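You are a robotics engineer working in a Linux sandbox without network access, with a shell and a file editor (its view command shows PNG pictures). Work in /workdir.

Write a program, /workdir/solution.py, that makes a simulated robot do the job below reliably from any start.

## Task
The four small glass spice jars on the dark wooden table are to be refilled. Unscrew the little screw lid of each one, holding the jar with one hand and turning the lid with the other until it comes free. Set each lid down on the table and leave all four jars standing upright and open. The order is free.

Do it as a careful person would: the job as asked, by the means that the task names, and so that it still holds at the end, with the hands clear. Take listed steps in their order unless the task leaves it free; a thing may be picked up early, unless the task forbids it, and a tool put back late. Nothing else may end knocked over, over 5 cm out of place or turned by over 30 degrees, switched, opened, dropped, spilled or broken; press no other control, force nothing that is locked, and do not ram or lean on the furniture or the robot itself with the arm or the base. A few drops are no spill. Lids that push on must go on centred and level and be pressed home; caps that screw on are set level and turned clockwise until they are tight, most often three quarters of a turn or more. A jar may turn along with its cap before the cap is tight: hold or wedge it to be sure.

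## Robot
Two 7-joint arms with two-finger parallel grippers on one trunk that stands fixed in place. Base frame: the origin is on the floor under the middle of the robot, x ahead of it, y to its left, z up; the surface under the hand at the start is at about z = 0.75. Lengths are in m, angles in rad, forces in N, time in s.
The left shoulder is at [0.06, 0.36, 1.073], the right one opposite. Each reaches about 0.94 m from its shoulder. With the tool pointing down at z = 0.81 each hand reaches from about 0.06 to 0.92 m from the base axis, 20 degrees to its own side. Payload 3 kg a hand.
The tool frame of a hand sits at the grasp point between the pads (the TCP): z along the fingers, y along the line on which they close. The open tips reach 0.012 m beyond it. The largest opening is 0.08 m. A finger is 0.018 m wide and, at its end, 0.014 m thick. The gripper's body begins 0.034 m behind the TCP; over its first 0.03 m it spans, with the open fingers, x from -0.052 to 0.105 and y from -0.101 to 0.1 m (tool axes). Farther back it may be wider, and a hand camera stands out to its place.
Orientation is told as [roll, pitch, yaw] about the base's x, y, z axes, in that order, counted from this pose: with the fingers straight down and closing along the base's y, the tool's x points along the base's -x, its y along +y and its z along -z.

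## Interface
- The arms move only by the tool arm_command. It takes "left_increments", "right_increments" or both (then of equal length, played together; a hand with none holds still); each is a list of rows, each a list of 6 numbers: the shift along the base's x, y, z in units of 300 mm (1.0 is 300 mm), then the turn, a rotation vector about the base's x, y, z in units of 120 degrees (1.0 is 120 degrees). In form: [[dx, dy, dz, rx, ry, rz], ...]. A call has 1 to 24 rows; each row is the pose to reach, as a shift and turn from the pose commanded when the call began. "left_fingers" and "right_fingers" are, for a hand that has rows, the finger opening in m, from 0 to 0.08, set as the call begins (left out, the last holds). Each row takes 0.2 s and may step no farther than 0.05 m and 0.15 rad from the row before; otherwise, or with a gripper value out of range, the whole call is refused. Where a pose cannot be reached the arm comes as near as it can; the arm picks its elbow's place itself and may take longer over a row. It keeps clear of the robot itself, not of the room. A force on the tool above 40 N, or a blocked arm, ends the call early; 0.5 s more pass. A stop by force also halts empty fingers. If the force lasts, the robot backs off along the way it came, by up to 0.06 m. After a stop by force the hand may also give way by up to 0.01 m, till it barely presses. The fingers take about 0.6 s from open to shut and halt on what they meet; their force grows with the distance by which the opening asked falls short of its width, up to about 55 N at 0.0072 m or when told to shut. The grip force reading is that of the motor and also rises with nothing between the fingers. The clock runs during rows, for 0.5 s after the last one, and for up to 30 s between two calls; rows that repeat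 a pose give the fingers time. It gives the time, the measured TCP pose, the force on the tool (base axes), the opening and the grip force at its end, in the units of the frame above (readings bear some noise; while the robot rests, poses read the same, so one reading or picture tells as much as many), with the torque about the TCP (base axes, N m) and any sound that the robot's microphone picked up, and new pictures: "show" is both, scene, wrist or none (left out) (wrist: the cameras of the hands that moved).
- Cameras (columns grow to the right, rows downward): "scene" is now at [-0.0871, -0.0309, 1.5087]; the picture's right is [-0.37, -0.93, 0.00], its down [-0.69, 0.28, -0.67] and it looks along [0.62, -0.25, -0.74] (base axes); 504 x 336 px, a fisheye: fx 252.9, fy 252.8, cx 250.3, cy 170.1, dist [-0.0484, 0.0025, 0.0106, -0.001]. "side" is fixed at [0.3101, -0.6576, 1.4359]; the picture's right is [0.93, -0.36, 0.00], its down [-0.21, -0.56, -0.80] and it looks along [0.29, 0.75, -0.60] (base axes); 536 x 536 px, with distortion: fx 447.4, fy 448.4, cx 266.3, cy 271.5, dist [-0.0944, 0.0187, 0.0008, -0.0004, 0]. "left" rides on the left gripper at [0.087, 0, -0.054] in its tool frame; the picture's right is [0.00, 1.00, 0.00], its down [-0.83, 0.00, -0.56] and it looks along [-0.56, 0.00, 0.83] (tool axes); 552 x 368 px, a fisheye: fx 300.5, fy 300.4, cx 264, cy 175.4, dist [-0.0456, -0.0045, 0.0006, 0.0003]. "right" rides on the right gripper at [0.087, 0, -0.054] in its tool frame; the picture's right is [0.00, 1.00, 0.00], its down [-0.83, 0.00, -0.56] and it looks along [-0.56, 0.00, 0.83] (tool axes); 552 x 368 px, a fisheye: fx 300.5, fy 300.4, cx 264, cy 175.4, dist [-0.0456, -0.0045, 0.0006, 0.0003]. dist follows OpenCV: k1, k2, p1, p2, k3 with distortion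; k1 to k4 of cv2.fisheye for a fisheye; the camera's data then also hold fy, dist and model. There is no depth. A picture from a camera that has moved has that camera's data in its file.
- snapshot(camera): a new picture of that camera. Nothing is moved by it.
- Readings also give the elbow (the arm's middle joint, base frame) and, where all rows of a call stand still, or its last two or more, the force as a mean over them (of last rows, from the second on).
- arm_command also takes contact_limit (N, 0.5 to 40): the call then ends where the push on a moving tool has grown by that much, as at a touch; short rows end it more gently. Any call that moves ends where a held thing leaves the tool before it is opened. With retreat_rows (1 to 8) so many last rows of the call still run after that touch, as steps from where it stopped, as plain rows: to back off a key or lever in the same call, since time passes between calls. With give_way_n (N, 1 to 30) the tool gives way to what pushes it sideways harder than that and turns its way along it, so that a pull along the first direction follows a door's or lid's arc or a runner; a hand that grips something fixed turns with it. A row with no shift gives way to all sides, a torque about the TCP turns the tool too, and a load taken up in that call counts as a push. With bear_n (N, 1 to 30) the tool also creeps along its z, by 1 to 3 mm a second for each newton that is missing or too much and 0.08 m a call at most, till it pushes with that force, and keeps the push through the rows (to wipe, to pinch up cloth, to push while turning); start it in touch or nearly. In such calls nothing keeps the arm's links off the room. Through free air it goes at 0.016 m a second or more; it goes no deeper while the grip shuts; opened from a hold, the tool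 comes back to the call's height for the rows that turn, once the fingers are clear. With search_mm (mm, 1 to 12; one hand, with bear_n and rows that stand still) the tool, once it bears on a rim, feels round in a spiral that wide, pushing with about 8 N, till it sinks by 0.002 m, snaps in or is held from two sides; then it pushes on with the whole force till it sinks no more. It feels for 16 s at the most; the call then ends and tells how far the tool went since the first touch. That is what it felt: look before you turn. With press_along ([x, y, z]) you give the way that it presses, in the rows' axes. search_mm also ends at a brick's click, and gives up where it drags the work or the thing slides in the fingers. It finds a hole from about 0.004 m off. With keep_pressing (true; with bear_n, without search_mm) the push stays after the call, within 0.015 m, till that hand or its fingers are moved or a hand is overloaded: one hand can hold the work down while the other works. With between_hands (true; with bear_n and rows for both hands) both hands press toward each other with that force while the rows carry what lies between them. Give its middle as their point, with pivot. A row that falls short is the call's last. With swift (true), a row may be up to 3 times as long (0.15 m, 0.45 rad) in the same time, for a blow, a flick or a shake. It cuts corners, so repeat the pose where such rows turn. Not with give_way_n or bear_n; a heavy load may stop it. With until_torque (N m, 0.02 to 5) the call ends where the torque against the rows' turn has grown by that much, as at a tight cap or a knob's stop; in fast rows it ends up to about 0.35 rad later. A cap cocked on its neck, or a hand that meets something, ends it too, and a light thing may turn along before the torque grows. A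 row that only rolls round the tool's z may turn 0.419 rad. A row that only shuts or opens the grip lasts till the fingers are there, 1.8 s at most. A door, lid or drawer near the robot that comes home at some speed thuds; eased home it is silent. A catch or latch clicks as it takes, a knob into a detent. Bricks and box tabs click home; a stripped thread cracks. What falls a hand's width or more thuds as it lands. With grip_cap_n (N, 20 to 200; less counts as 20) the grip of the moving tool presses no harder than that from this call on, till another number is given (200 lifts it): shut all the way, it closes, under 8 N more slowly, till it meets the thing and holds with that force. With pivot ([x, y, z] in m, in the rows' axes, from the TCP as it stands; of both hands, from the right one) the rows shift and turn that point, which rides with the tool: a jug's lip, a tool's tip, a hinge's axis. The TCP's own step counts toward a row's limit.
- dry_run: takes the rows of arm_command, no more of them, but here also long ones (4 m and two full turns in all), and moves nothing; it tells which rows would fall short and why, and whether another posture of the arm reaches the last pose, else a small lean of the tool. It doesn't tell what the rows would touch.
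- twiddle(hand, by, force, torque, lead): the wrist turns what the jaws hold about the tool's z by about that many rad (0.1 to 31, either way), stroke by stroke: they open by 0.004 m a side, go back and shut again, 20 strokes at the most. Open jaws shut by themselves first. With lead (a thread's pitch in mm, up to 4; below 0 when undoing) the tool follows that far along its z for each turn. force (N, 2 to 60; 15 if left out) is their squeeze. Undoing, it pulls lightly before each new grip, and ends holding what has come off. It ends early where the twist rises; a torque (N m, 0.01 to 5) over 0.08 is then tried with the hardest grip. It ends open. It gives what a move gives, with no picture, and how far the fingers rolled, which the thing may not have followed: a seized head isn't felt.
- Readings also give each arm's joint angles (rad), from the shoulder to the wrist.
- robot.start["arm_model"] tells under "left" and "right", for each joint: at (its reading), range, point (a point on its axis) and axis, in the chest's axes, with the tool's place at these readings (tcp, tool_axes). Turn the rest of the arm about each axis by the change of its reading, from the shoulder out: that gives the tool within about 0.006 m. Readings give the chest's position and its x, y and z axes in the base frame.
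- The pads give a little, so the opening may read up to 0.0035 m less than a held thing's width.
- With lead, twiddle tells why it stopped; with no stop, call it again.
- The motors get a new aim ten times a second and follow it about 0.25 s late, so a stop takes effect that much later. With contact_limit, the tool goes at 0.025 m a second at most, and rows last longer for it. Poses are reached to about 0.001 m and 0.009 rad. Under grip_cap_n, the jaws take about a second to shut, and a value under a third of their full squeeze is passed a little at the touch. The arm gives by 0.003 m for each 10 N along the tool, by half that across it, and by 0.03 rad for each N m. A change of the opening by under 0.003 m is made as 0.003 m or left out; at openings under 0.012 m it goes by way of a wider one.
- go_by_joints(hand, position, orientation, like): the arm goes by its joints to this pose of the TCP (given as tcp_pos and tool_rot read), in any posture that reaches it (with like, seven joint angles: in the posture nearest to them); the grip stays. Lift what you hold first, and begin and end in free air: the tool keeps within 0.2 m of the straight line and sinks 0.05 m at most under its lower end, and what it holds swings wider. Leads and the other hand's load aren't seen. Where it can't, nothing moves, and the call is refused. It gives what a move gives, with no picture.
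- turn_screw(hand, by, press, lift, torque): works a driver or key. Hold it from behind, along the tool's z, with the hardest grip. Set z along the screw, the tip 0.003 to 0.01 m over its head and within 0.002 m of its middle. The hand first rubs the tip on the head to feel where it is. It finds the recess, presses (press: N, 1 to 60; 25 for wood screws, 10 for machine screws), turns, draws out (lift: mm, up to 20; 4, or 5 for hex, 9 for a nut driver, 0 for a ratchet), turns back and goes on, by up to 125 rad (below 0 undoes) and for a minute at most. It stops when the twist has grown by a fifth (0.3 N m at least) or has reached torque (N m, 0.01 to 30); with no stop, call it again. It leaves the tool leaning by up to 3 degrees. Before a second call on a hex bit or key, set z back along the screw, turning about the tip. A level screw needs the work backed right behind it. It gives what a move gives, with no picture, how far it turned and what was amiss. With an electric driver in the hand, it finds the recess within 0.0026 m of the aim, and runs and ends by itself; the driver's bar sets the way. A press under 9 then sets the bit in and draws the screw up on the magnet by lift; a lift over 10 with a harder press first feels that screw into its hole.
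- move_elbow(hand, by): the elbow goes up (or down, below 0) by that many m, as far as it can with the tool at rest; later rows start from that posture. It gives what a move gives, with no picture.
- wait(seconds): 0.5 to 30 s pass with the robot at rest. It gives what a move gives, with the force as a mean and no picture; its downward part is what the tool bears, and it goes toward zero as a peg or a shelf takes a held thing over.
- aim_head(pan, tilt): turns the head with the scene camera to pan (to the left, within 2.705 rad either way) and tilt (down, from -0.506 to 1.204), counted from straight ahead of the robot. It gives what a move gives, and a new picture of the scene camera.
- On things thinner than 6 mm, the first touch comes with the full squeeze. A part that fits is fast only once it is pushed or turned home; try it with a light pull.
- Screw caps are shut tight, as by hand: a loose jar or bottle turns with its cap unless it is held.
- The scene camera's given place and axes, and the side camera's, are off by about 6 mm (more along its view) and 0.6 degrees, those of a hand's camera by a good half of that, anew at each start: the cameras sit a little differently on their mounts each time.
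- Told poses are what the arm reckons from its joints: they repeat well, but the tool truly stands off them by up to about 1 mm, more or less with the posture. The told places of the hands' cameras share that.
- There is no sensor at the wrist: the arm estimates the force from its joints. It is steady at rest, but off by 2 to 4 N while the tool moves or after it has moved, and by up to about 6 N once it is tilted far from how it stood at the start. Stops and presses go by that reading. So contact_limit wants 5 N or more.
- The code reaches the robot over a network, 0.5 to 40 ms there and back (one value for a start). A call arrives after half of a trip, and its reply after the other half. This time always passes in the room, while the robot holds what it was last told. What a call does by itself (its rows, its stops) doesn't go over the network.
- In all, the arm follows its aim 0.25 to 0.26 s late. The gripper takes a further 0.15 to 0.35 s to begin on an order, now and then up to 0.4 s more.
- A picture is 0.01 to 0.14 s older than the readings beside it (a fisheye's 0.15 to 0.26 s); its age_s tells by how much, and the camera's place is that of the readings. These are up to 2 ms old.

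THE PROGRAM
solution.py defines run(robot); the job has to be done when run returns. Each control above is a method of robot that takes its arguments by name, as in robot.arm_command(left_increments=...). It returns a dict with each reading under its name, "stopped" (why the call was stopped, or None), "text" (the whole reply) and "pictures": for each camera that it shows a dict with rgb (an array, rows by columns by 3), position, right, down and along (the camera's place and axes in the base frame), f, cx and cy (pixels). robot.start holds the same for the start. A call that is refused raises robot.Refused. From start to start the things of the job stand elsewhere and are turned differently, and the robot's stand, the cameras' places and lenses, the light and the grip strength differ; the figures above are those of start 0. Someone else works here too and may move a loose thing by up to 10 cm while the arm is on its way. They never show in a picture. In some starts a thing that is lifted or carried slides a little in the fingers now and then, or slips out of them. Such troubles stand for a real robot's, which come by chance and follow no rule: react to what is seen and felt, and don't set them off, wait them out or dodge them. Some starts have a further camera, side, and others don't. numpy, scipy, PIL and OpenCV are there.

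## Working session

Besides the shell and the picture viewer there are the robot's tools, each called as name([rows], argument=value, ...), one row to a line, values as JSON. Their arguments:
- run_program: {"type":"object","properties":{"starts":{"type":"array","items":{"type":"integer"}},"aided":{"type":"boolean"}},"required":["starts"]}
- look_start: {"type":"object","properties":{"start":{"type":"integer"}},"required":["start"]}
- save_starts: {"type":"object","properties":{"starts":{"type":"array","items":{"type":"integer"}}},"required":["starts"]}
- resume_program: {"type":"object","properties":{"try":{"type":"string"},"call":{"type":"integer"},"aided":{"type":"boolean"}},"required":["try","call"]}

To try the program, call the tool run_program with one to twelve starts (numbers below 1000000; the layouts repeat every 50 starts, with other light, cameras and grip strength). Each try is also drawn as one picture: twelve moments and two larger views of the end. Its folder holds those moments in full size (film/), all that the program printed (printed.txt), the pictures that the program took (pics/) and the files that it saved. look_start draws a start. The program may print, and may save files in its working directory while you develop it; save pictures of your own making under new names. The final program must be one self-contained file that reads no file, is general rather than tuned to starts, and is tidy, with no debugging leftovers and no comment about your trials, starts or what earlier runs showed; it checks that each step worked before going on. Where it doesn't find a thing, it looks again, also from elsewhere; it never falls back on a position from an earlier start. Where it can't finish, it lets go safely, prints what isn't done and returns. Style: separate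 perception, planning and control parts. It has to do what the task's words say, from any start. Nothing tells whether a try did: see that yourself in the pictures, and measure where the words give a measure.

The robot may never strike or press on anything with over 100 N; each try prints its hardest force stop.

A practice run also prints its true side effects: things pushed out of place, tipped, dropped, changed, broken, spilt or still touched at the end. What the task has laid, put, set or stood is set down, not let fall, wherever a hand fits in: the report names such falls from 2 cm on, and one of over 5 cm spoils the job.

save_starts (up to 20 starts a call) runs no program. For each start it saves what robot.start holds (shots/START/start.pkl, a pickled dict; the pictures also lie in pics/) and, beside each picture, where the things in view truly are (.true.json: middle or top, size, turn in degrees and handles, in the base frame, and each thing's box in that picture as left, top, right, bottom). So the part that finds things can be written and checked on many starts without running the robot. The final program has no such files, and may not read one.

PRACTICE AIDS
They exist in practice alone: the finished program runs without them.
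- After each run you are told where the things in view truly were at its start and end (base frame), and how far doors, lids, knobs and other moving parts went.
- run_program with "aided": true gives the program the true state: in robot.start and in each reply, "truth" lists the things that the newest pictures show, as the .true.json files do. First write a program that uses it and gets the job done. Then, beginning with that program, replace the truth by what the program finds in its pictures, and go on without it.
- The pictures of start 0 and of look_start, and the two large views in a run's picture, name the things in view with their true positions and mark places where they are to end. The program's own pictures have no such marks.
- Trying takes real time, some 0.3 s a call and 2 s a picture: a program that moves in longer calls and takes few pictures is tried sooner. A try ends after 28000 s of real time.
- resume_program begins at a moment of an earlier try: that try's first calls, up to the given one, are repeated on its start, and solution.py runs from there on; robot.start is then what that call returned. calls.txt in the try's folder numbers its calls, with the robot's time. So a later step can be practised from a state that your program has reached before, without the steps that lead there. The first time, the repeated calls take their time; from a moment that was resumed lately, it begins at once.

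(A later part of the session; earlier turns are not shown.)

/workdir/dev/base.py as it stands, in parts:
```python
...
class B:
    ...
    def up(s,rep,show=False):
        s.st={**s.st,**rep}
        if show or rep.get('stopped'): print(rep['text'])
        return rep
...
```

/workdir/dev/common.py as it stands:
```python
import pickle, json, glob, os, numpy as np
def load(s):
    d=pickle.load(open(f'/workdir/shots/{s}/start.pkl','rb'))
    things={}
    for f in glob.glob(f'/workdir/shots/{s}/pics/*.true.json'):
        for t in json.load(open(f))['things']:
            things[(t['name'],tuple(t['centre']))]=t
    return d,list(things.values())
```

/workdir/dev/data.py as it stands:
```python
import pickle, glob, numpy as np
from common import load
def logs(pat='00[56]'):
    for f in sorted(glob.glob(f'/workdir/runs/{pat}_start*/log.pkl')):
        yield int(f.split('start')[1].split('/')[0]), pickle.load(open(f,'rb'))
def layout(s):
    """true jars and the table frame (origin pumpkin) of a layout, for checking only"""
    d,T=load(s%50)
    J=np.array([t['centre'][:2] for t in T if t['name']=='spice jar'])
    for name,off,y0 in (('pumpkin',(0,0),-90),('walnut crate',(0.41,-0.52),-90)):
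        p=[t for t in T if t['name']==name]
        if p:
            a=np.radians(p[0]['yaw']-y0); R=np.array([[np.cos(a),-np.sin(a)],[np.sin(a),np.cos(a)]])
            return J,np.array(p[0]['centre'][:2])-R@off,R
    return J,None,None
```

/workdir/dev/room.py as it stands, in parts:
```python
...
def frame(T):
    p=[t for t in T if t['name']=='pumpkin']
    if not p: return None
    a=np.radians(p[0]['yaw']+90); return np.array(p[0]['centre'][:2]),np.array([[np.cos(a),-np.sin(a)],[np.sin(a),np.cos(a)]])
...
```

View /workdir/dev/t.png

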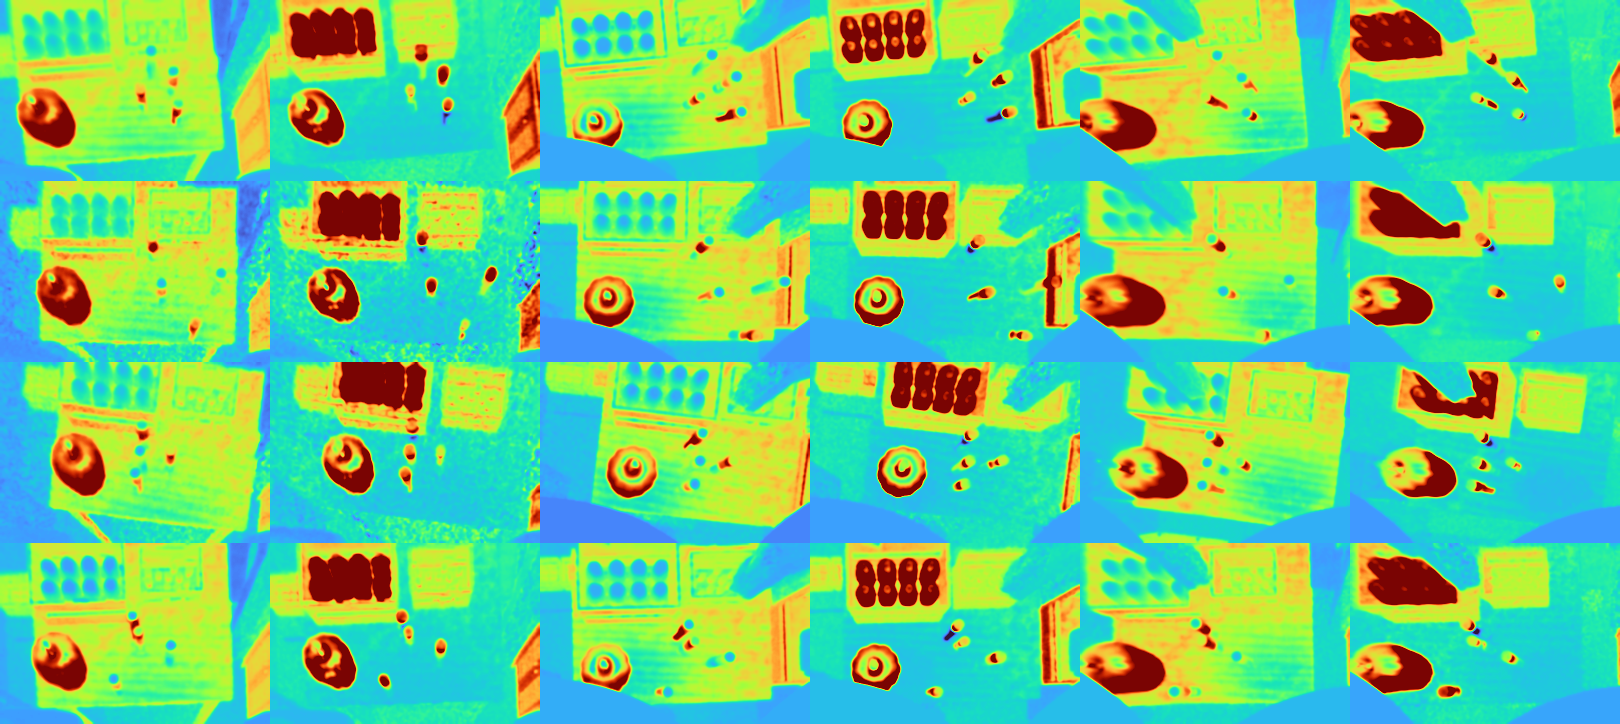

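```bash
cd /workdir/dev; cat > p0_head.py <<'E'
"""Unscrew the four spice jars and set their lids down on the table.

One hand, held level with its camera up, grips a jar where it stands. The other hand, leaning
away from it, turns the lid in strokes until a light pull lifts it, and sets it down nearby.
A jar that both hands cannot get at is first moved to a place where they can.

Parts: models of the things and the robot, perception, planning, control, the job.
"""
import heapq
from dataclasses import dataclass

import cv2
import numpy as np
from scipy import ndimage, optimize
from scipy.spatial.transform import Rotation

# ======================================================================================
# Models of the things and of the robot
# ======================================================================================

HANDS = ("left", "right")
OTHER = {"left": "right", "right": "left"}
SIDE = {"left": 1.0, "right": -1.0}
UP = np.array([0.0, 0.0, 1.0])

TABLE_Z = 0.75
JAR_COUNT = 4
JAR_RADIUS = 0.0215
JAR_TOP = TABLE_Z + 0.103
LID_RADIUS = 0.0195
LID_HEIGHT = 0.018
LAID_LID_TOP = TABLE_Z + LID_HEIGHT
CRATE_TOP = TABLE_Z + 0.105
PUMPKIN_TOP = TABLE_Z + 0.18

FULL_OPENING = 0.08
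FINGERS_DOWN = np.diag([-1.0, 1.0, -1.0])


def turn(axis, angle):
    """Rotation matrices about the x (0), y (1) or z (2) axis."""
    angle = np.asarray(angle, float)
    i, j = (axis + 1) % 3, (axis + 2) % 3
    matrix = np.zeros(angle.shape + (3, 3))
    matrix[..., axis, axis] = 1.0
    matrix[..., i, i] = matrix[..., j, j] = np.cos(angle)
    matrix[..., j, i] = np.sin(angle)
    matrix[..., i, j] = -np.sin(angle)
    return matrix


def attitude(heading, lean=0.0, roll=0.0):
    """Tool axes with the fingers swung up from straight down by `lean`, toward `heading` (degrees)."""
    heading, lean, roll = np.radians([heading, lean, roll])
    return turn(2, heading) @ turn(1, -lean) @ FINGERS_DOWN @ turn(2, roll)


def direction(heading):
    return np.array([np.cos(np.radians(heading)), np.sin(np.radians(heading)), 0.0])


def at_height(xy, z):
    xy = np.asarray(xy, float)[..., :2]
    return np.concatenate([xy, np.full(xy.shape[:-1] + (1,), z)], axis=-1)


def distance(a, b):
    return np.linalg.norm(np.asarray(a)[..., :2] - np.asarray(b)[..., :2], axis=-1)


def sphere_row(start, end, radius, count):
    return np.column_stack([np.linspace(start, end, count), np.full(count, radius)])


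def hand_spheres(opening):
    """The gripper as spheres (x, y, z, radius) in the tool frame."""
    parts = [sphere_row([0, -0.08, -0.065], [0, 0.08, -0.065], 0.024, 9),
             sphere_row([0, -0.075, -0.09], [0, 0.075, -0.09], 0.028, 7),
             sphere_row([0, -0.07, -0.128], [0, 0.07, -0.128], 0.027, 5),
             sphere_row([-0.039, 0, -0.052], [-0.039, 0, -0.072], 0.017, 3),
             sphere_row([0.04, 0, -0.091], [0.07, 0, -0.078], 0.008, 3),
             sphere_row([0.093, 0, -0.066], [0.093, 0, -0.066], 0.02, 1)]
    for side in (-1, 1):
        pad = opening / 2
        parts += [sphere_row([side * 0.009, -0.09, -0.047], [side * 0.009, 0.09, -0.047], 0.013, 11),
                  sphere_row([0, side * (pad + 0.006), 0.003], [0, side * (pad + 0.006), -0.005], 0.011, 2),
                  sphere_row([0, side * (pad + 0.014), -0.017], [0, side * (pad + 0.015), -0.03], 0.013, 2)]
    return np.vstack(parts)


def place_hand(position, axes, opening):
    spheres = hand_spheres(opening)
    return np.column_stack([position + spheres[:, :3] @ axes.T, spheres[:, 3]])


class Arm:
    """Kinematics and shape of one arm. Points are given for the arm stretched straight up."""

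    ELBOW = np.array([0.0825, 0.0, 0.316])
    WRIST = np.array([0.0, 0.0, 0.7])
    TOOL = np.array([-0.088, 0.0, 0.907])
    PIVOTS = (np.zeros(3), np.zeros(3), np.zeros(3), ELBOW, WRIST, WRIST, TOOL)
    AXES = (2, 1, 2, 1, 2, 1, 2)
    LINKS = {
        0: np.vstack([sphere_row([0, 0, -0.28], [0, 0, -0.06], 0.07, 4),
                      sphere_row([0, -0.065, 0], [0, 0.065, 0], 0.064, 3)]),
        2: np.vstack([sphere_row([0, 0, 0.08], [0, 0, 0.24], 0.062, 4),
                      sphere_row([0.04, 0, 0.28], [0.04, 0, 0.28], 0.065, 1)]),
        3: np.vstack([sphere_row([0.0825, -0.055, 0.316], [0.0825, 0.055, 0.316], 0.06, 3),
                      sphere_row([0.04, 0, 0.36], [0, 0, 0.41], 0.064, 2)]),
        4: np.vstack([sphere_row([0, 0, 0.45], [0, 0.01, 0.52], 0.058, 3),
                      sphere_row([0, 0.055, 0.56], [0, 0.09, 0.64], 0.04, 3),
                      sphere_row([0, 0.04, 0.7], [0, 0.075, 0.7], 0.056, 2)]),
        5: np.vstack([sphere_row([0, 0, 0.7], [-0.045, 0, 0.69], 0.053, 2),
                      sphere_row([-0.088, 0, 0.66], [-0.088, 0, 0.78], 0.047, 6)]),
    }
    COLUMN = slice(0, 7)
    UPPER_ARM = slice(0, 12)
    FOREARM_AND_HAND = slice(17, None)
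    MOVING = slice(7, None)
    HAND = slice(33, None)

    def __init__(self, start, hand):
        model = start["arm_model"][hand]
        self.shoulder = np.add(model["point"][0], start["chest position"])
        self.limits = np.array(model["range"])
        self.mirror = np.sign(model["axis"][0][2])
        self.signs = np.where(np.array(self.AXES) == 2, self.mirror, 1.0)

    def frames(self, joints):
        joints = np.atleast_2d(joints) * self.signs
        axes = np.tile(np.eye(3), (len(joints), 1, 1))
        origin = np.tile(self.shoulder, (len(joints), 1))
        frames = []
        for pivot, axis, angle in zip(self.PIVOTS, self.AXES, joints.T):
            step = turn(axis, angle)
            origin = origin + np.einsum("nij,nj->ni", axes, pivot - step @ pivot)
            axes = axes @ step
            frames.append((axes, origin))
        return frames

    def tool(self, joints):
        axes, origin = self.frames(joints)[-1]
        return axes @ self.TOOL + origin, axes

    def spheres(self, joints, opening=FULL_OPENING):
        """Spheres (posture, sphere, xyzr) that cover the arm and its hand."""
        frames = self.frames(joints)
        links = {k: spheres * [1, self.mirror, 1, 1] for k, spheres in self.LINKS.items()}
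        links[6] = hand_spheres(opening) + np.append(self.TOOL, 0)
        parts = []
        for k, spheres in links.items():
            axes, origin = frames[k]
            centres = spheres[:, :3] @ axes.transpose(0, 2, 1) + origin[:, None]
            radii = np.broadcast_to(spheres[:, 3:], centres.shape[:2] + (1,))
            parts.append(np.concatenate([centres, radii], axis=2))
        return np.concatenate(parts, axis=1)

    def margin(self, joints):
        """How far a posture is from the nearest joint limit, or from a stretched elbow."""
        to_limit = np.minimum(joints - self.limits[:, 0], self.limits[:, 1] - joints).min(-1)
        return np.minimum(to_limit, joints[..., 3] - 0.55)

    def postures(self, position, axes, samples=120):
        """Postures that reach a tool pose, in closed form for a sweep of the last joint."""
        q7 = np.linspace(*self.limits[6], samples) * self.signs[6]
        link6 = axes @ turn(2, -q7)
        wrist = position + link6 @ (self.WRIST - self.TOOL)
        reach = np.einsum("nji,nj->ni", link6, self.shoulder - wrist)
        forearm = self.WRIST - self.ELBOW
        upper, fore = np.linalg.norm(self.ELBOW), np.linalg.norm(forearm)
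        cosine = (upper ** 2 + fore ** 2 - (reach ** 2).sum(1)) / (2 * upper * fore)
        q4 = (np.pi - np.arccos(np.clip(cosine, -1, 1))
              + np.arctan2(self.ELBOW[0], self.ELBOW[2]) + np.arctan2(self.ELBOW[0], forearm[2]))
        bent = turn(1, -q4) @ -self.ELBOW - forearm
        sine = -reach[:, 1] / bent[:, 0]
        valid = (np.abs(cosine) < 1) & (np.abs(sine) < 1)
        found = []
        for q5 in (np.arcsin(np.clip(sine, -1, 1)), np.pi - np.arcsin(np.clip(sine, -1, 1))):
            q6 = np.arctan2(bent[:, 0] * np.cos(q5), bent[:, 2]) - np.arctan2(reach[:, 0], reach[:, 2])
            link3 = link6 @ turn(1, -q6) @ turn(2, -q5) @ turn(1, -q4)
            for s in (1, -1):
                q1 = np.arctan2(s * link3[:, 1, 2], s * link3[:, 0, 2])
                q2 = s * np.arccos(np.clip(link3[:, 2, 2], -1, 1))
                q3 = np.arctan2(s * link3[:, 2, 1], -s * link3[:, 2, 0])
                found.append((np.column_stack([q1, q2, q3, q4, q5, q6, q7]) * self.signs)[valid])
        middle = self.limits.mean(1)
        joints = (np.vstack(found) - middle + np.pi) % (2 * np.pi) - np.pi + middle
        return joints[self.margin(joints) > 0]

    def step_toward(self, joints, position, axes):
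        """One damped least-squares step of several postures toward a pose, and the error before it."""
        frames = self.frames(joints)
        tool_axes, origin = frames[-1]
        tool = tool_axes @ self.TOOL + origin
        twist = Rotation.from_matrix(axes @ tool_axes.transpose(0, 2, 1)).as_rotvec()
        error = np.hstack([position - tool, 0.3 * twist])
        jacobian = np.empty((len(joints), 6, 7))
        for k, (link_axes, link_origin) in enumerate(frames):
            axis = link_axes[:, :, self.AXES[k]] * self.signs[k]
            jacobian[:, :3, k] = np.cross(axis, tool - link_axes @ self.PIVOTS[k] - link_origin)
            jacobian[:, 3:, k] = 0.3 * axis
        transposed = jacobian.transpose(0, 2, 1)
        weights = np.linalg.solve(jacobian @ transposed + 1e-4 * np.eye(6), error[..., None])
        return joints + (transposed @ weights)[..., 0], np.linalg.norm(error, axis=1)

    def follow(self, joints, poses):
        """Postures (start, pose, joint) along poses when the joints move least, and which starts keep up."""
        joints = np.atleast_2d(joints)
        path, keeps_up = [], np.ones(len(joints), bool)
        for position, axes in poses:
            before = joints
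            for _ in range(3):
                joints, error = self.step_toward(joints, position, axes)
            keeps_up &= (error < 0.002) & (np.abs(joints - before).max(1) < 0.6)
            path.append(joints)
        return np.stack(path, axis=1), keeps_up


def between(start, end, step=0.04, angle_step=0.25):
    """Poses along the straight way from one pose to another, without the first."""
    shift = end[0] - start[0]
    twist = Rotation.from_matrix(end[1] @ start[1].T).as_rotvec()
    count = int(np.ceil(max(np.linalg.norm(shift) / step, np.linalg.norm(twist) / angle_step, 1)))
    return [(start[0] + shift * k / count, Rotation.from_rotvec(twist * k / count).as_matrix() @ start[1])
            for k in range(1, count + 1)]


def along(poses, step=0.04, angle_step=0.25):
    """Poses along the straight ways that join several poses, without the first."""
    return [pose for start, end in zip(poses, poses[1:]) for pose in between(start, end, step, angle_step)]


E
cat > p1_view.py <<'E'
# ======================================================================================
# Perception
# ======================================================================================

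class View:
    """A picture with its camera, and with the pixels that the robot covers."""

    def __init__(self, camera, picture, robot_spheres, mount_error=None):
        self.camera = camera
        self.picture = picture
        self.told_position = np.array(picture["position"], float)
        told_axes = np.array([picture["right"], picture["down"], picture["along"]], float)
        self.told_axes = Rotation.from_matrix(told_axes).as_matrix()
        self.correct(np.zeros(6) if mount_error is None else mount_error)
        self.rgb = np.asarray(picture["rgb"], np.float32)
        self.uncovered = self._uncovered(robot_spheres)

    def correct(self, mount_error):
        """Apply the camera's mounting error: a shift and a turn in its own axes."""
        self.position = self.told_position + mount_error[:3] @ self.told_axes
        self.axes = Rotation.from_rotvec(mount_error[3:]).as_matrix() @ self.told_axes

    def project(self, points):
        x, y, z = np.moveaxis((points - self.position) @ self.axes.T, -1, 0)
        radius = np.hypot(x, y) + 1e-12
        angle = np.minimum(np.arctan2(radius, z), 1.4)
        k = self.picture.get("dist", (0, 0, 0, 0))
        scale = angle * np.polyval([k[3], k[2], k[1], k[0], 1.0], angle ** 2) / radius
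        return np.stack([self.picture["cx"] + self.picture["f"] * x * scale,
                         self.picture["cy"] + self.picture.get("fy", self.picture["f"]) * y * scale], axis=-1)

    def sample(self, image, pixels):
        flat = pixels.reshape(-1, pixels.shape[-2], 2).astype(np.float32)
        values = cv2.remap(image, flat[..., 0], flat[..., 1], cv2.INTER_LINEAR)
        return values.reshape(pixels.shape[:-1] + image.shape[2:])

    def sees(self, points):
        return self.sample(self.uncovered, self.project(np.atleast_2d(points))) > 0.99

    def paint_spheres(self, image, spheres, value, extra_pixels=0):
        offsets = spheres[:, :3] - self.position
        ranges = np.linalg.norm(offsets, axis=1)
        ahead = (offsets @ self.axes[2] > 0.3 * ranges) & (ranges > 1.3 * spheres[:, 3])
        for sphere, reach in zip(spheres[ahead], ranges[ahead]):
            radius = 1.1 * self.picture["f"] * np.arcsin(sphere[3] / reach) + extra_pixels
            cv2.circle(image, tuple(int(v) for v in self.project(sphere[:3])), int(radius), value, -1)

    def _uncovered(self, robot_spheres):
        rows, columns = np.indices(self.rgb.shape[:2])
        off_axis = np.hypot(columns - self.picture["cx"], rows - self.picture["cy"]) / self.picture["f"]
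        uncovered = (off_axis < 0.95).astype(np.float32)
        self.paint_spheres(uncovered, robot_spheres, 0.0, extra_pixels=4)
        return uncovered

    def tints(self, blur):
        """Brightness, redness, and the yellowness that the table's wood lacks; all logarithmic."""
        red, green, blue = np.moveaxis(np.log(cv2.GaussianBlur(self.rgb, (0, 0), blur) + 8.0), -1, 0)
        return red, red - green, green - blue - 0.6 * (red - green)


E
cat > lib.py <<'E'
import glob
for _f in sorted(glob.glob('/workdir/dev/p[0-9]*_*.py')): exec(compile(open(_f).read(),_f,'exec'))
from data import *
from common import load
_d0=load(0)[0]; ARMS={h:Arm(_d0,h) for h in HANDS}
def views_of(state,pictures):
    S=np.vstack([ARMS[h].spheres(state[h+'_joint angles'],state[h+'_gripper_width'])[0] for h in HANDS])
    return [View(c,p,S) for c,p in pictures.items() if c!='side']
def all_sets():
    import os
    for s in sorted(int(x) for x in os.listdir('/workdir/shots')):
        d,T=load(s); yield s,'start',views_of(d,d['pictures'])
    for s,L in logs():
        for l in L[1:]: yield s,l['tag'],views_of(l['state'],l['pictures'])
E
python3 -c "
from lib import *
np.set_printoptions(precision=2,suppress=True,linewidth=170)
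print(ARMS['left'].spheres(np.zeros(7)).shape, [len(v) for v in Arm.LINKS.values()])
rows=[];ims=[]
ang=np.arange(16)*np.pi/8; U=np.c_[np.cos(ang),np.sin(ang)]
for s,tag,V in all_sets():
    J,o,R=layout(s)
    for v in V:
        if len(ims)<6 and s in(3,4): ims.append(cv2.resize((v.rgb*(0.4+0.6*v.uncovered[...,None])).astype(np.uint8),(552,368)))
        if v.camera=='scene': continue
        t=np.dstack(v.tints(0.7))
        for j in J:
            if not v.sees(at_height(j+0.035*U,JAR_TOP)).all(): continue
            i=np.median(v.sample(t,v.project(at_height(j+0.006*U,JAR_TOP))),0)
            far=U@(j-v.position[:2])>0
            ou=np.median(v.sample(t,v.project(at_height(j+0.032*U[far],JAR_TOP))),0)
            rows.append(np.r_[i,i-ou])
rows=np.array(rows); print(len(rows)); print(np.percentile(rows,[0,1,5,25,50,75,95,100],axis=0))
for w in ([1,0,0],[1,0,1],[1,0.5,1],[1,0.5,2],[1,1,2],[1,0.3,0.5]): print(w,np.percentile(rows[:,3:]@w,[0,1,3,5,25,50]))
cv2.imwrite('t.png',np.vstack([np.hstack(ims[:3]),np.hstack(ims[3:])])[...,::-1])
"
```

```text
(1, 91, 4) [7, 5, 5, 8, 8]
517
[[ 4.81 -0.08 -0.   -0.34 -0.48 -0.32]
 [ 5.   -0.04  0.   -0.07 -0.39 -0.19]
 [ 5.34 -0.01  0.09  0.25 -0.35 -0.06]
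 [ 5.5   0.    0.21  0.47 -0.28  0.08]
 [ 5.56  0.03  0.29  0.59 -0.22  0.19]
 [ 5.57  0.17  0.42  0.73 -0.08  0.32]
 [ 5.57  0.55  0.8   0.96  0.31  0.76]
 [ 5.57  0.67  1.32  1.79  0.64  1.26]]
[1, 0, 0] [-0.34 -0.07  0.16  0.25  0.47  0.59]
[1, 0, 1] [0.06 0.23 0.33 0.36 0.64 0.8 ]
[1, 0.5, 1] [-0.1   0.18  0.23  0.27  0.53  0.71]
[1, 0.5, 2] [-0.21  0.06  0.18  0.25  0.63  0.89]
[1, 1, 2] [-0.36 -0.06  0.08  0.15  0.49  0.8 ]
[1, 0.3, 0.5] [0.02 0.16 0.25 0.3  0.52 0.63]
```

View /workdir/dev/t.png

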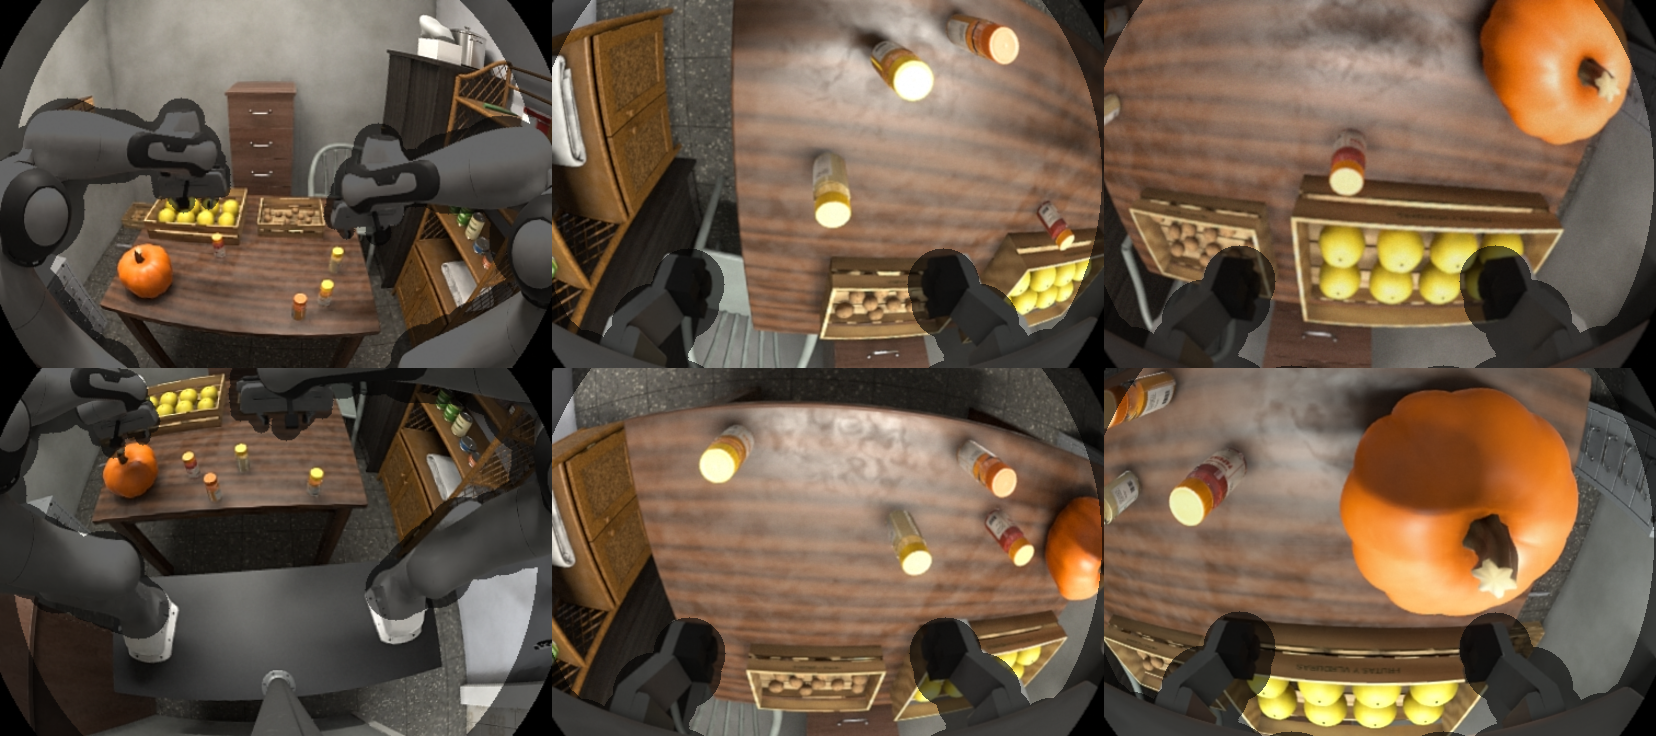

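```bash
cd /workdir/dev; python3 - <<'E'
s=open('p1_view.py').read()
s=s.rstrip('\n')+'''

    def lid_likeness(self, blur):
        """Lids are brighter and yellower than whatever lies around them."""
        brightness, redness, yellowness = self.tints(blur)
        return brightness + 0.35 * redness + 0.9 * yellowness


'''
open('p1_view.py','w').write(s)
E
cat > p2_lids.py <<'E'
class Grid:
    """Square cells over a rectangle of the base frame's x and y."""

    def __init__(self, low, high, cell):
        self.low, self.cell = np.array(low, float), cell
        axes = [np.arange(a, b, cell) for a, b in zip(low, high)]
        self.points = np.stack(np.meshgrid(*axes, indexing="ij"), axis=-1)
        self.shape = self.points.shape[:2]

    @classmethod
    def around(cls, xy, reach, cell):
        return cls(np.asarray(xy)[:2] - reach, np.asarray(xy)[:2] + reach + cell / 2, cell)

    def index(self, xy):
        cells = np.rint((np.asarray(xy)[..., :2] - self.low) / self.cell).astype(int)
        return tuple(np.moveaxis(np.clip(cells, 0, np.subtract(self.shape, 1)), -1, 0))

    def peaks(self, score, least, apart):
        """The local maxima of a score as (score, xy), the best first."""
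        highest = ndimage.maximum_filter(score, 2 * int(apart / self.cell) + 1)
        cells = np.argwhere((score == highest) & (score > least))
        return sorted(((score[i, j], self.points[i, j]) for i, j in cells), key=lambda peak: -peak[0])


WORK_AREA = (0.2, -0.6), (1.05, 0.75)


def ring(count):
    angles = np.arange(count) * 2 * np.pi / count
    return np.column_stack([np.cos(angles), np.sin(angles)])


def lid_scores(view, grid, top):
    """For each cell, how well a lid with its top at that height stands out on all sides; NaN if unseen."""
    likeness = view.lid_likeness(0.7)
    planes = [view.project(at_height(grid.points, z)) for z in (top, top - LID_HEIGHT)]
    upper, lower = (view.sample(likeness, pixels) for pixels in planes)
    away = grid.points - view.position[:2]
    pixel = np.hypot(np.linalg.norm(away, axis=-1), view.position[2] - top).mean() / view.picture["f"]
    gap = float(np.clip(1.8 * pixel, 0.0035, 0.007))

    def shifted(image, offset):
        matrix = np.float32([[1, 0, offset[1] / grid.cell], [0, 1, offset[0] / grid.cell]])
        return cv2.warpAffine(image, matrix, image.shape[::-1], flags=cv2.INTER_LINEAR | cv2.WARP_INVERSE_MAP,
                              borderMode=cv2.BORDER_REPLICATE)

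    contrasts = []
    for outward in ring(16):
        inside = np.minimum(shifted(upper, outward * (LID_RADIUS - gap)), shifted(upper, outward * 0.007))
        far_side = away @ outward > 0
        outside = np.where(far_side, *(shifted(plane, outward * (LID_RADIUS + gap)) for plane in (upper, lower)))
        contrasts.append(np.minimum(inside - outside, 0.7))
    score = np.sort(contrasts, axis=0)[2:10].mean(0)
    seen = ndimage.minimum_filter(view.sample(view.uncovered, planes[0]), int(2 * LID_RADIUS / grid.cell)) > 0.99
    return np.where(seen, score, np.nan)


def lid_outline(view, centre):
    """Points on the outline of a lid whose top has this centre: their pixels and outward normals."""
    away = centre[:2] - view.position[:2]
    start = np.arctan2(away[1], away[0])
    grazing = np.arccos(np.clip(-LID_RADIUS / max(np.linalg.norm(away), 1e-6), -1, 1))
    far = np.linspace(-grazing, grazing, 26)[1:-1]
    near = np.linspace(grazing, 2 * np.pi - grazing, 12)[1:-1]
    sides = np.repeat([-grazing, grazing], 4)
    angles = start + np.concatenate([far, near, sides])
    depths = np.concatenate([np.full(len(far), 0.0008), np.full(len(near), LID_HEIGHT),
                             np.tile(np.linspace(0.003, LID_HEIGHT - 0.002, 4), 2)])
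    outward = np.column_stack([np.cos(angles), np.sin(angles), np.zeros(len(angles))])
    points = centre + LID_RADIUS * outward - np.outer(depths, UP)
    tangents = np.cross(UP, outward)
    tangents[-len(sides):] = UP
    pixels = view.project(points)
    normals = (view.project(points + 1e-4 * tangents) - pixels)[:, ::-1] * [1, -1]
    normals /= np.linalg.norm(normals, axis=1, keepdims=True) + 1e-12
    normals *= np.sign((normals * (view.project(points + 1e-4 * outward) - pixels)).sum(1))[:, None]
    return points - centre, pixels, normals


def fit_lid(view, xy, top):
    """Fit a lid's outline to the edges near it. Gives the centre of its top and the share of edges met."""
    likeness = view.lid_likeness(0.6)
    centre = at_height(xy, top)
    per_mm = 0.001 * view.picture["f"] / np.linalg.norm(centre - view.position)
    for search_mm in (4.0, 2.5, 1.5, 1.5):
        offsets, pixels, normals = lid_outline(view, centre)
        reach = max(search_mm * per_mm, 2.0)
        steps = np.linspace(-reach, reach, 41)
        probes = pixels[:, None] + steps[:, None] * normals[:, None]
        drop = view.sample(likeness, probes - normals[:, None]) - view.sample(likeness, probes + normals[:, None])
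        drop = ndimage.gaussian_filter1d(drop, 0.4 / (steps[1] - steps[0]), axis=1, mode="nearest")
        best = drop.argmax(1)
        weights = np.clip(drop.max(1) / 0.25, 0, 1) * (best > 0) * (best < len(steps) - 1)
        edges = pixels + steps[best, None] * normals
        tolerance = max(0.5, 0.4 * per_mm)

        def misses(point):
            return ((view.project(point + offsets) - edges) * normals).sum(1) / tolerance

        def residuals(point):
            return np.append(weights * misses(point), (point[2] - top) / 0.003)

        centre = optimize.least_squares(residuals, centre, loss="soft_l1", x_scale=0.001).x
    return centre, float(np.mean((weights > 0.3) & (np.abs(misses(centre)) < 2)))


def onto_height(view, point, z):
    """Where the camera's ray through a point meets a height."""
    ray = point - view.position
    return view.position + ray * (z - view.position[2]) / ray[2]


def look_for_lid(view, xy, top, reach):
    """The centre of the top of a lid within reach of a place, or None."""
    grid = Grid.around(xy, reach + 0.03, 0.0015)
    score = np.nan_to_num(lid_scores(view, grid, top), nan=-1.0)
    for _, place in grid.peaks(np.where(distance(grid.points, xy) < reach, score, -1.0), 0.06, 0.012)[:3]:
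        centre, support = fit_lid(view, place, top)
        if support > 0.5 and abs(centre[2] - top) < 0.02:
            return onto_height(view, centre, top)
    return None


def find_lids(views, top, table):
    """Lids with their tops at that height, as (score, xy): those on which the views agree."""
    grid = Grid(*WORK_AREA, 0.003)
    scores = np.array([lid_scores(view, grid, top) for view in views])
    seen = np.isfinite(scores)
    filled = np.nan_to_num(scores, nan=-0.2).clip(-0.2, 0.5)
    tolerant = np.array([ndimage.maximum_filter(score, 11 if view.camera == "scene" else 5)
                         for view, score in zip(views, filled)])
    agreed = (tolerant * seen).sum(0) / np.maximum(seen.sum(0), 1.5)
    agreed = ndimage.gaussian_filter(agreed, 1.5) + 0.1 * (filled * seen).mean(0)
    agreed[~table.may_carry(grid.points)] = -1.0
    return grid.peaks(agreed, 0.1, 0.03)


E
cat > p3_table.py <<'E'
class Table:
    """The table's outline and the fixed things on it: the crates, and the tall pumpkin."""

    def __init__(self, views):
        self.grid = Grid((0.1, -0.75), (1.25, 0.9), 0.005)
        scene = next(view for view in views if view.camera == "scene")
        redness, _, seen = self._tints_from_above(scene, TABLE_Z)
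        self.from_edge = self._outline(np.where(seen, np.clip((redness + 0.11) / 0.06, -1, 1), 0.0))
        self.pumpkin = self._pumpkin(scene)
        self.from_crates = self._crates(views)

    def _tints_from_above(self, view, z):
        """Redness and yellowness on a level plane, counted from those of the wood, and what is seen of it."""
        pixels = view.project(at_height(self.grid.points, z))
        seen = view.sample(view.uncovered, pixels) > 0.99
        middle = seen & (np.abs(self.grid.points - [0.56, 0.03]) < [0.15, 0.22]).all(-1)
        tints = [ndimage.gaussian_filter(view.sample(tint, pixels), 1.0) for tint in view.tints(0.8)[1:]]
        redness, yellowness = (tint - np.median(tint[middle if middle.any() else seen]) for tint in tints)
        return redness, yellowness, seen

    def _outline(self, wood):
        """Fit a rectangle to the wood. Gives each cell's distance inward from its edges."""
        def edge(offsets, band, outward):
            bins = np.rint(outward * offsets[band] / self.grid.cell).astype(int)
            profile = np.bincount(bins[bins >= 0], wood[band][bins >= 0])
            step = np.convolve(np.pad(profile, 8), np.repeat([-1.0, 1.0], 8), "same")[8:-8]
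            return step.max(), (step.argmax() - 0.5) * self.grid.cell

        fits = []
        for angle in np.radians(np.arange(-25, 25.1, 0.5)):
            ahead, aside = np.moveaxis((self.grid.points - [0.56, 0.03]) @ turn(2, angle)[:2, :2], -1, 0)
            (a, front), (_, back) = (edge(ahead, np.abs(aside) < 0.25, sign) for sign in (-1, 1))
            (b, right), (c, left) = (edge(aside, np.abs(ahead - 0.05) < 0.16, sign) for sign in (-1, 1))
            fits.append((a + b + c, np.minimum.reduce([ahead + front, back - ahead, aside + right, left - aside])))
        return max(fits, key=lambda fit: fit[0])[1]

    def _pumpkin(self, scene):
        """The pumpkin as an upright cylinder (x, y, radius, top), from its outline at half its height."""
        redness, yellowness, seen = self._tints_from_above(scene, TABLE_Z + 0.07)
        orange = seen & (redness + 0.5 * yellowness > 0.3) & (redness > 0.1) & (self.from_edge > -0.03)
        orange = ndimage.binary_fill_holes(ndimage.binary_closing(orange, iterations=2))
        depth = ndimage.distance_transform_edt(orange) * self.grid.cell
        if depth.max() < 0.06:
            return np.empty((0, 4))
        labels, _ = ndimage.label(depth > 0.5 * depth.max())
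        core = labels == labels.flat[depth.argmax()]
        return np.array([[*self.grid.points[core].mean(0), depth.max() + 0.005, PUMPKIN_TOP]])

    def _crates(self, views):
        """Each cell's distance from the broad patches where no view shows bare wood."""
        taken = self.from_edge > 0.01
        for view in views:
            redness, yellowness, seen = self._tints_from_above(view, TABLE_Z)
            bare = seen & (yellowness < 0.1) & (yellowness > -0.12) & (redness < 0.3) & (redness > -0.17)
            taken &= ~ndimage.binary_opening(bare, iterations=2)
        disc = np.hypot(*np.mgrid[-6:7, -6:7]) <= 6.3
        broad = ndimage.binary_dilation(ndimage.binary_opening(taken, disc), iterations=3) & taken
        for x, y, radius, _ in self.pumpkin:
            broad &= distance(self.grid.points, [x, y]) > radius
        broad = ndimage.binary_opening(broad, iterations=2)
        if not broad.any():
            return np.ones(self.grid.shape)
        return ndimage.distance_transform_edt(~broad) * self.grid.cell

    def may_carry(self, xy, from_edge=0.0, from_things=0.005):
        """Whether places lie on the bare table, so far from its edges and from the fixed things."""
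        cells = self.grid.index(xy)
        free = (self.from_edge[cells] > from_edge) & (self.from_crates[cells] > from_things)
        for x, y, radius, _ in self.pumpkin:
            free &= distance(xy, [x, y]) > radius + from_things
        return free


E
cat > t_table.py <<'E'
from lib import *
import time
ims=[]
for s,L in logs():
    V=views_of(L[1]['state'],L[1]['pictures']); J,o,R=layout(s)
    t0=time.time(); T=Table(V); t1=time.time(); F=find_lids(V,JAR_TOP,T); t2=time.time()
    P=(T.grid.points-o)@R
    edge=np.minimum.reduce([P[...,0]+0.155,0.64-P[...,0],P[...,1]+0.8,0.18-P[...,1]])
    e=[float(np.median((T.from_edge-edge)[(np.abs(edge)<0.01)&m]).round(3)) for m in (P[...,0]<-0.14,P[...,1]<-0.78,P[...,1]>0.16)]
    cr=((np.abs(P-[0.39,-0.1])<[0.145,0.21]).all(-1))|((np.abs(P-[0.41,-0.52])<[0.1,0.14]).all(-1))
    print(s,'edge',e,'pump',(T.pumpkin[0,:2]-o).round(3),T.pumpkin[0,2].round(3),'crate miss',T.from_crates[cr&(P[...,0]<0.4)].max().round(3),
      [(round(float(sc),2),int(1000*distance(J,p).min())) for sc,p in F[:6]],round(t1-t0,1),round(t2-t1,1))
    v=[v for v in V if v.camera=='scene'][0]; im=v.sample(v.rgb,v.project(at_height(T.grid.points,TABLE_Z)))
    for m,c in ((T.from_edge>0,(0,255,0)),(T.from_crates==0,(255,0,255)),(cr,(255,255,255)),(distance(T.grid.points,T.pumpkin[0])<T.pumpkin[0,2],(0,255,255))):
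        im[m&~ndimage.binary_erosion(m)]=c
    ims.append(im[::-1,::-1])
while len(ims)%5: ims.append(ims[0]*0)
cv2.imwrite('t.png',np.vstack([np.hstack(ims[i:i+5]) for i in range(0,len(ims),5)])[...,::-1].astype(np.uint8))
E
python3 t_table.py
```

```text
19 edge [0.017, 0.028, 0.001] pump [ 0.   -0.01] 0.106 crate miss 0.021 [(0.55, 6), (0.53, 7), (0.46, 39), (0.44, 3), (0.43, 8), (0.26, 257)] 0.2 0.1
34 edge [0.039, 0.031, -0.002] pump [-0.006 -0.013] 0.108 crate miss 0.015 [(0.53, 1), (0.45, 6), (0.45, 16), (0.44, 16), (0.24, 126), (0.23, 327)] 0.2 0.1
0 edge [0.032, 0.016, 0.023] pump [0.004 0.002] 0.112 crate miss 0.021 [(0.54, 2), (0.52, 26), (0.51, 2), (0.37, 9), (0.24, 305), (0.24, 404)] 0.2 0.1
10 edge [0.032, 0.007, 0.028] pump [-0.008  0.007] 0.109 crate miss 0.025 [(0.51, 4), (0.51, 2), (0.44, 6), (0.4, 4), (0.25, 141), (0.24, 192)] 0.2 0.1
13 edge [0.033, 0.023, -0.009] pump [-0.015 -0.02 ] 0.103 crate miss 0.018 [(0.55, 2), (0.54, 8), (0.53, 4), (0.52, 1), (0.22, 85), (0.22, 325)] 0.2 0.1
15 edge [0.023, 0.015, 0.034] pump [0.006 0.01 ] 0.112 crate miss 0.021 [(0.46, 1), (0.39, 3), (0.35, 7), (0.33, 29), (0.3, 295), (0.3, 265)] 0.2 0.1
16 edge [0.172, 0.292, 0.013] pump [ 0.005 -0.   ] 0.108 crate miss 0.021 [(0.55, 7), (0.54, 4), (0.54, 7), (0.53, 14), (0.32, 458), (0.32, 394)] 0.2 0.1
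22 edge [0.022, 0.026, 0.008] pump [-0.002 -0.006] 0.108 crate miss 0.014 [(0.53, 1), (0.49, 5), (0.37, 5), (0.36, 3), (0.26, 273), (0.25, 152)] 0.2 0.1
26 edge [0.022, 0.013, 0.027] pump [-0.003  0.007] 0.105 crate miss 0.028 [(0.51, 5), (0.48, 4), (0.4, 5), (0.38, 4), (0.27, 95), (0.23, 217)] 0.2 0.1
27 edge [0.018, 0.014, 0.026] pump [-0.005 -0.004] 0.106 crate miss 0.021 [(0.47, 7), (0.46, 3), (0.35, 14), (0.33, 15), (0.25, 65), (0.23, 98)] 0.2 0.1
3 edge [0.038, 0.03, 0.005] pump [-0.066 -0.034] 0.068 crate miss 0.021 [(0.51, 3), (0.42, 2), (0.38, 6), (0.33, 4), (0.3, 94), (0.25, 71)] 0.2 0.1
61 edge [0.03, 0.018, 0.022] pump [-0.004  0.006] 0.109 crate miss 0.018 [(0.55, 0), (0.55, 1), (0.52, 8), (0.5, 9), (0.23, 136), (0.23, 223)] 0.2 0.1Traceback (most recent call last):
  File "/workdir/dev/t_table.py", line 11, in <module>
    print(s,'edge',e,'pump',(T.pumpkin[0,:2]-o).round(3),T.pumpkin[0,2].round(3),'crate miss',T.from_crates[cr&(P[...,0]<0.4)].max().round(3),
                             ~~~~~~~~~^^^^^^
IndexError: index 0 is out of bounds for axis 0 with size 0
```

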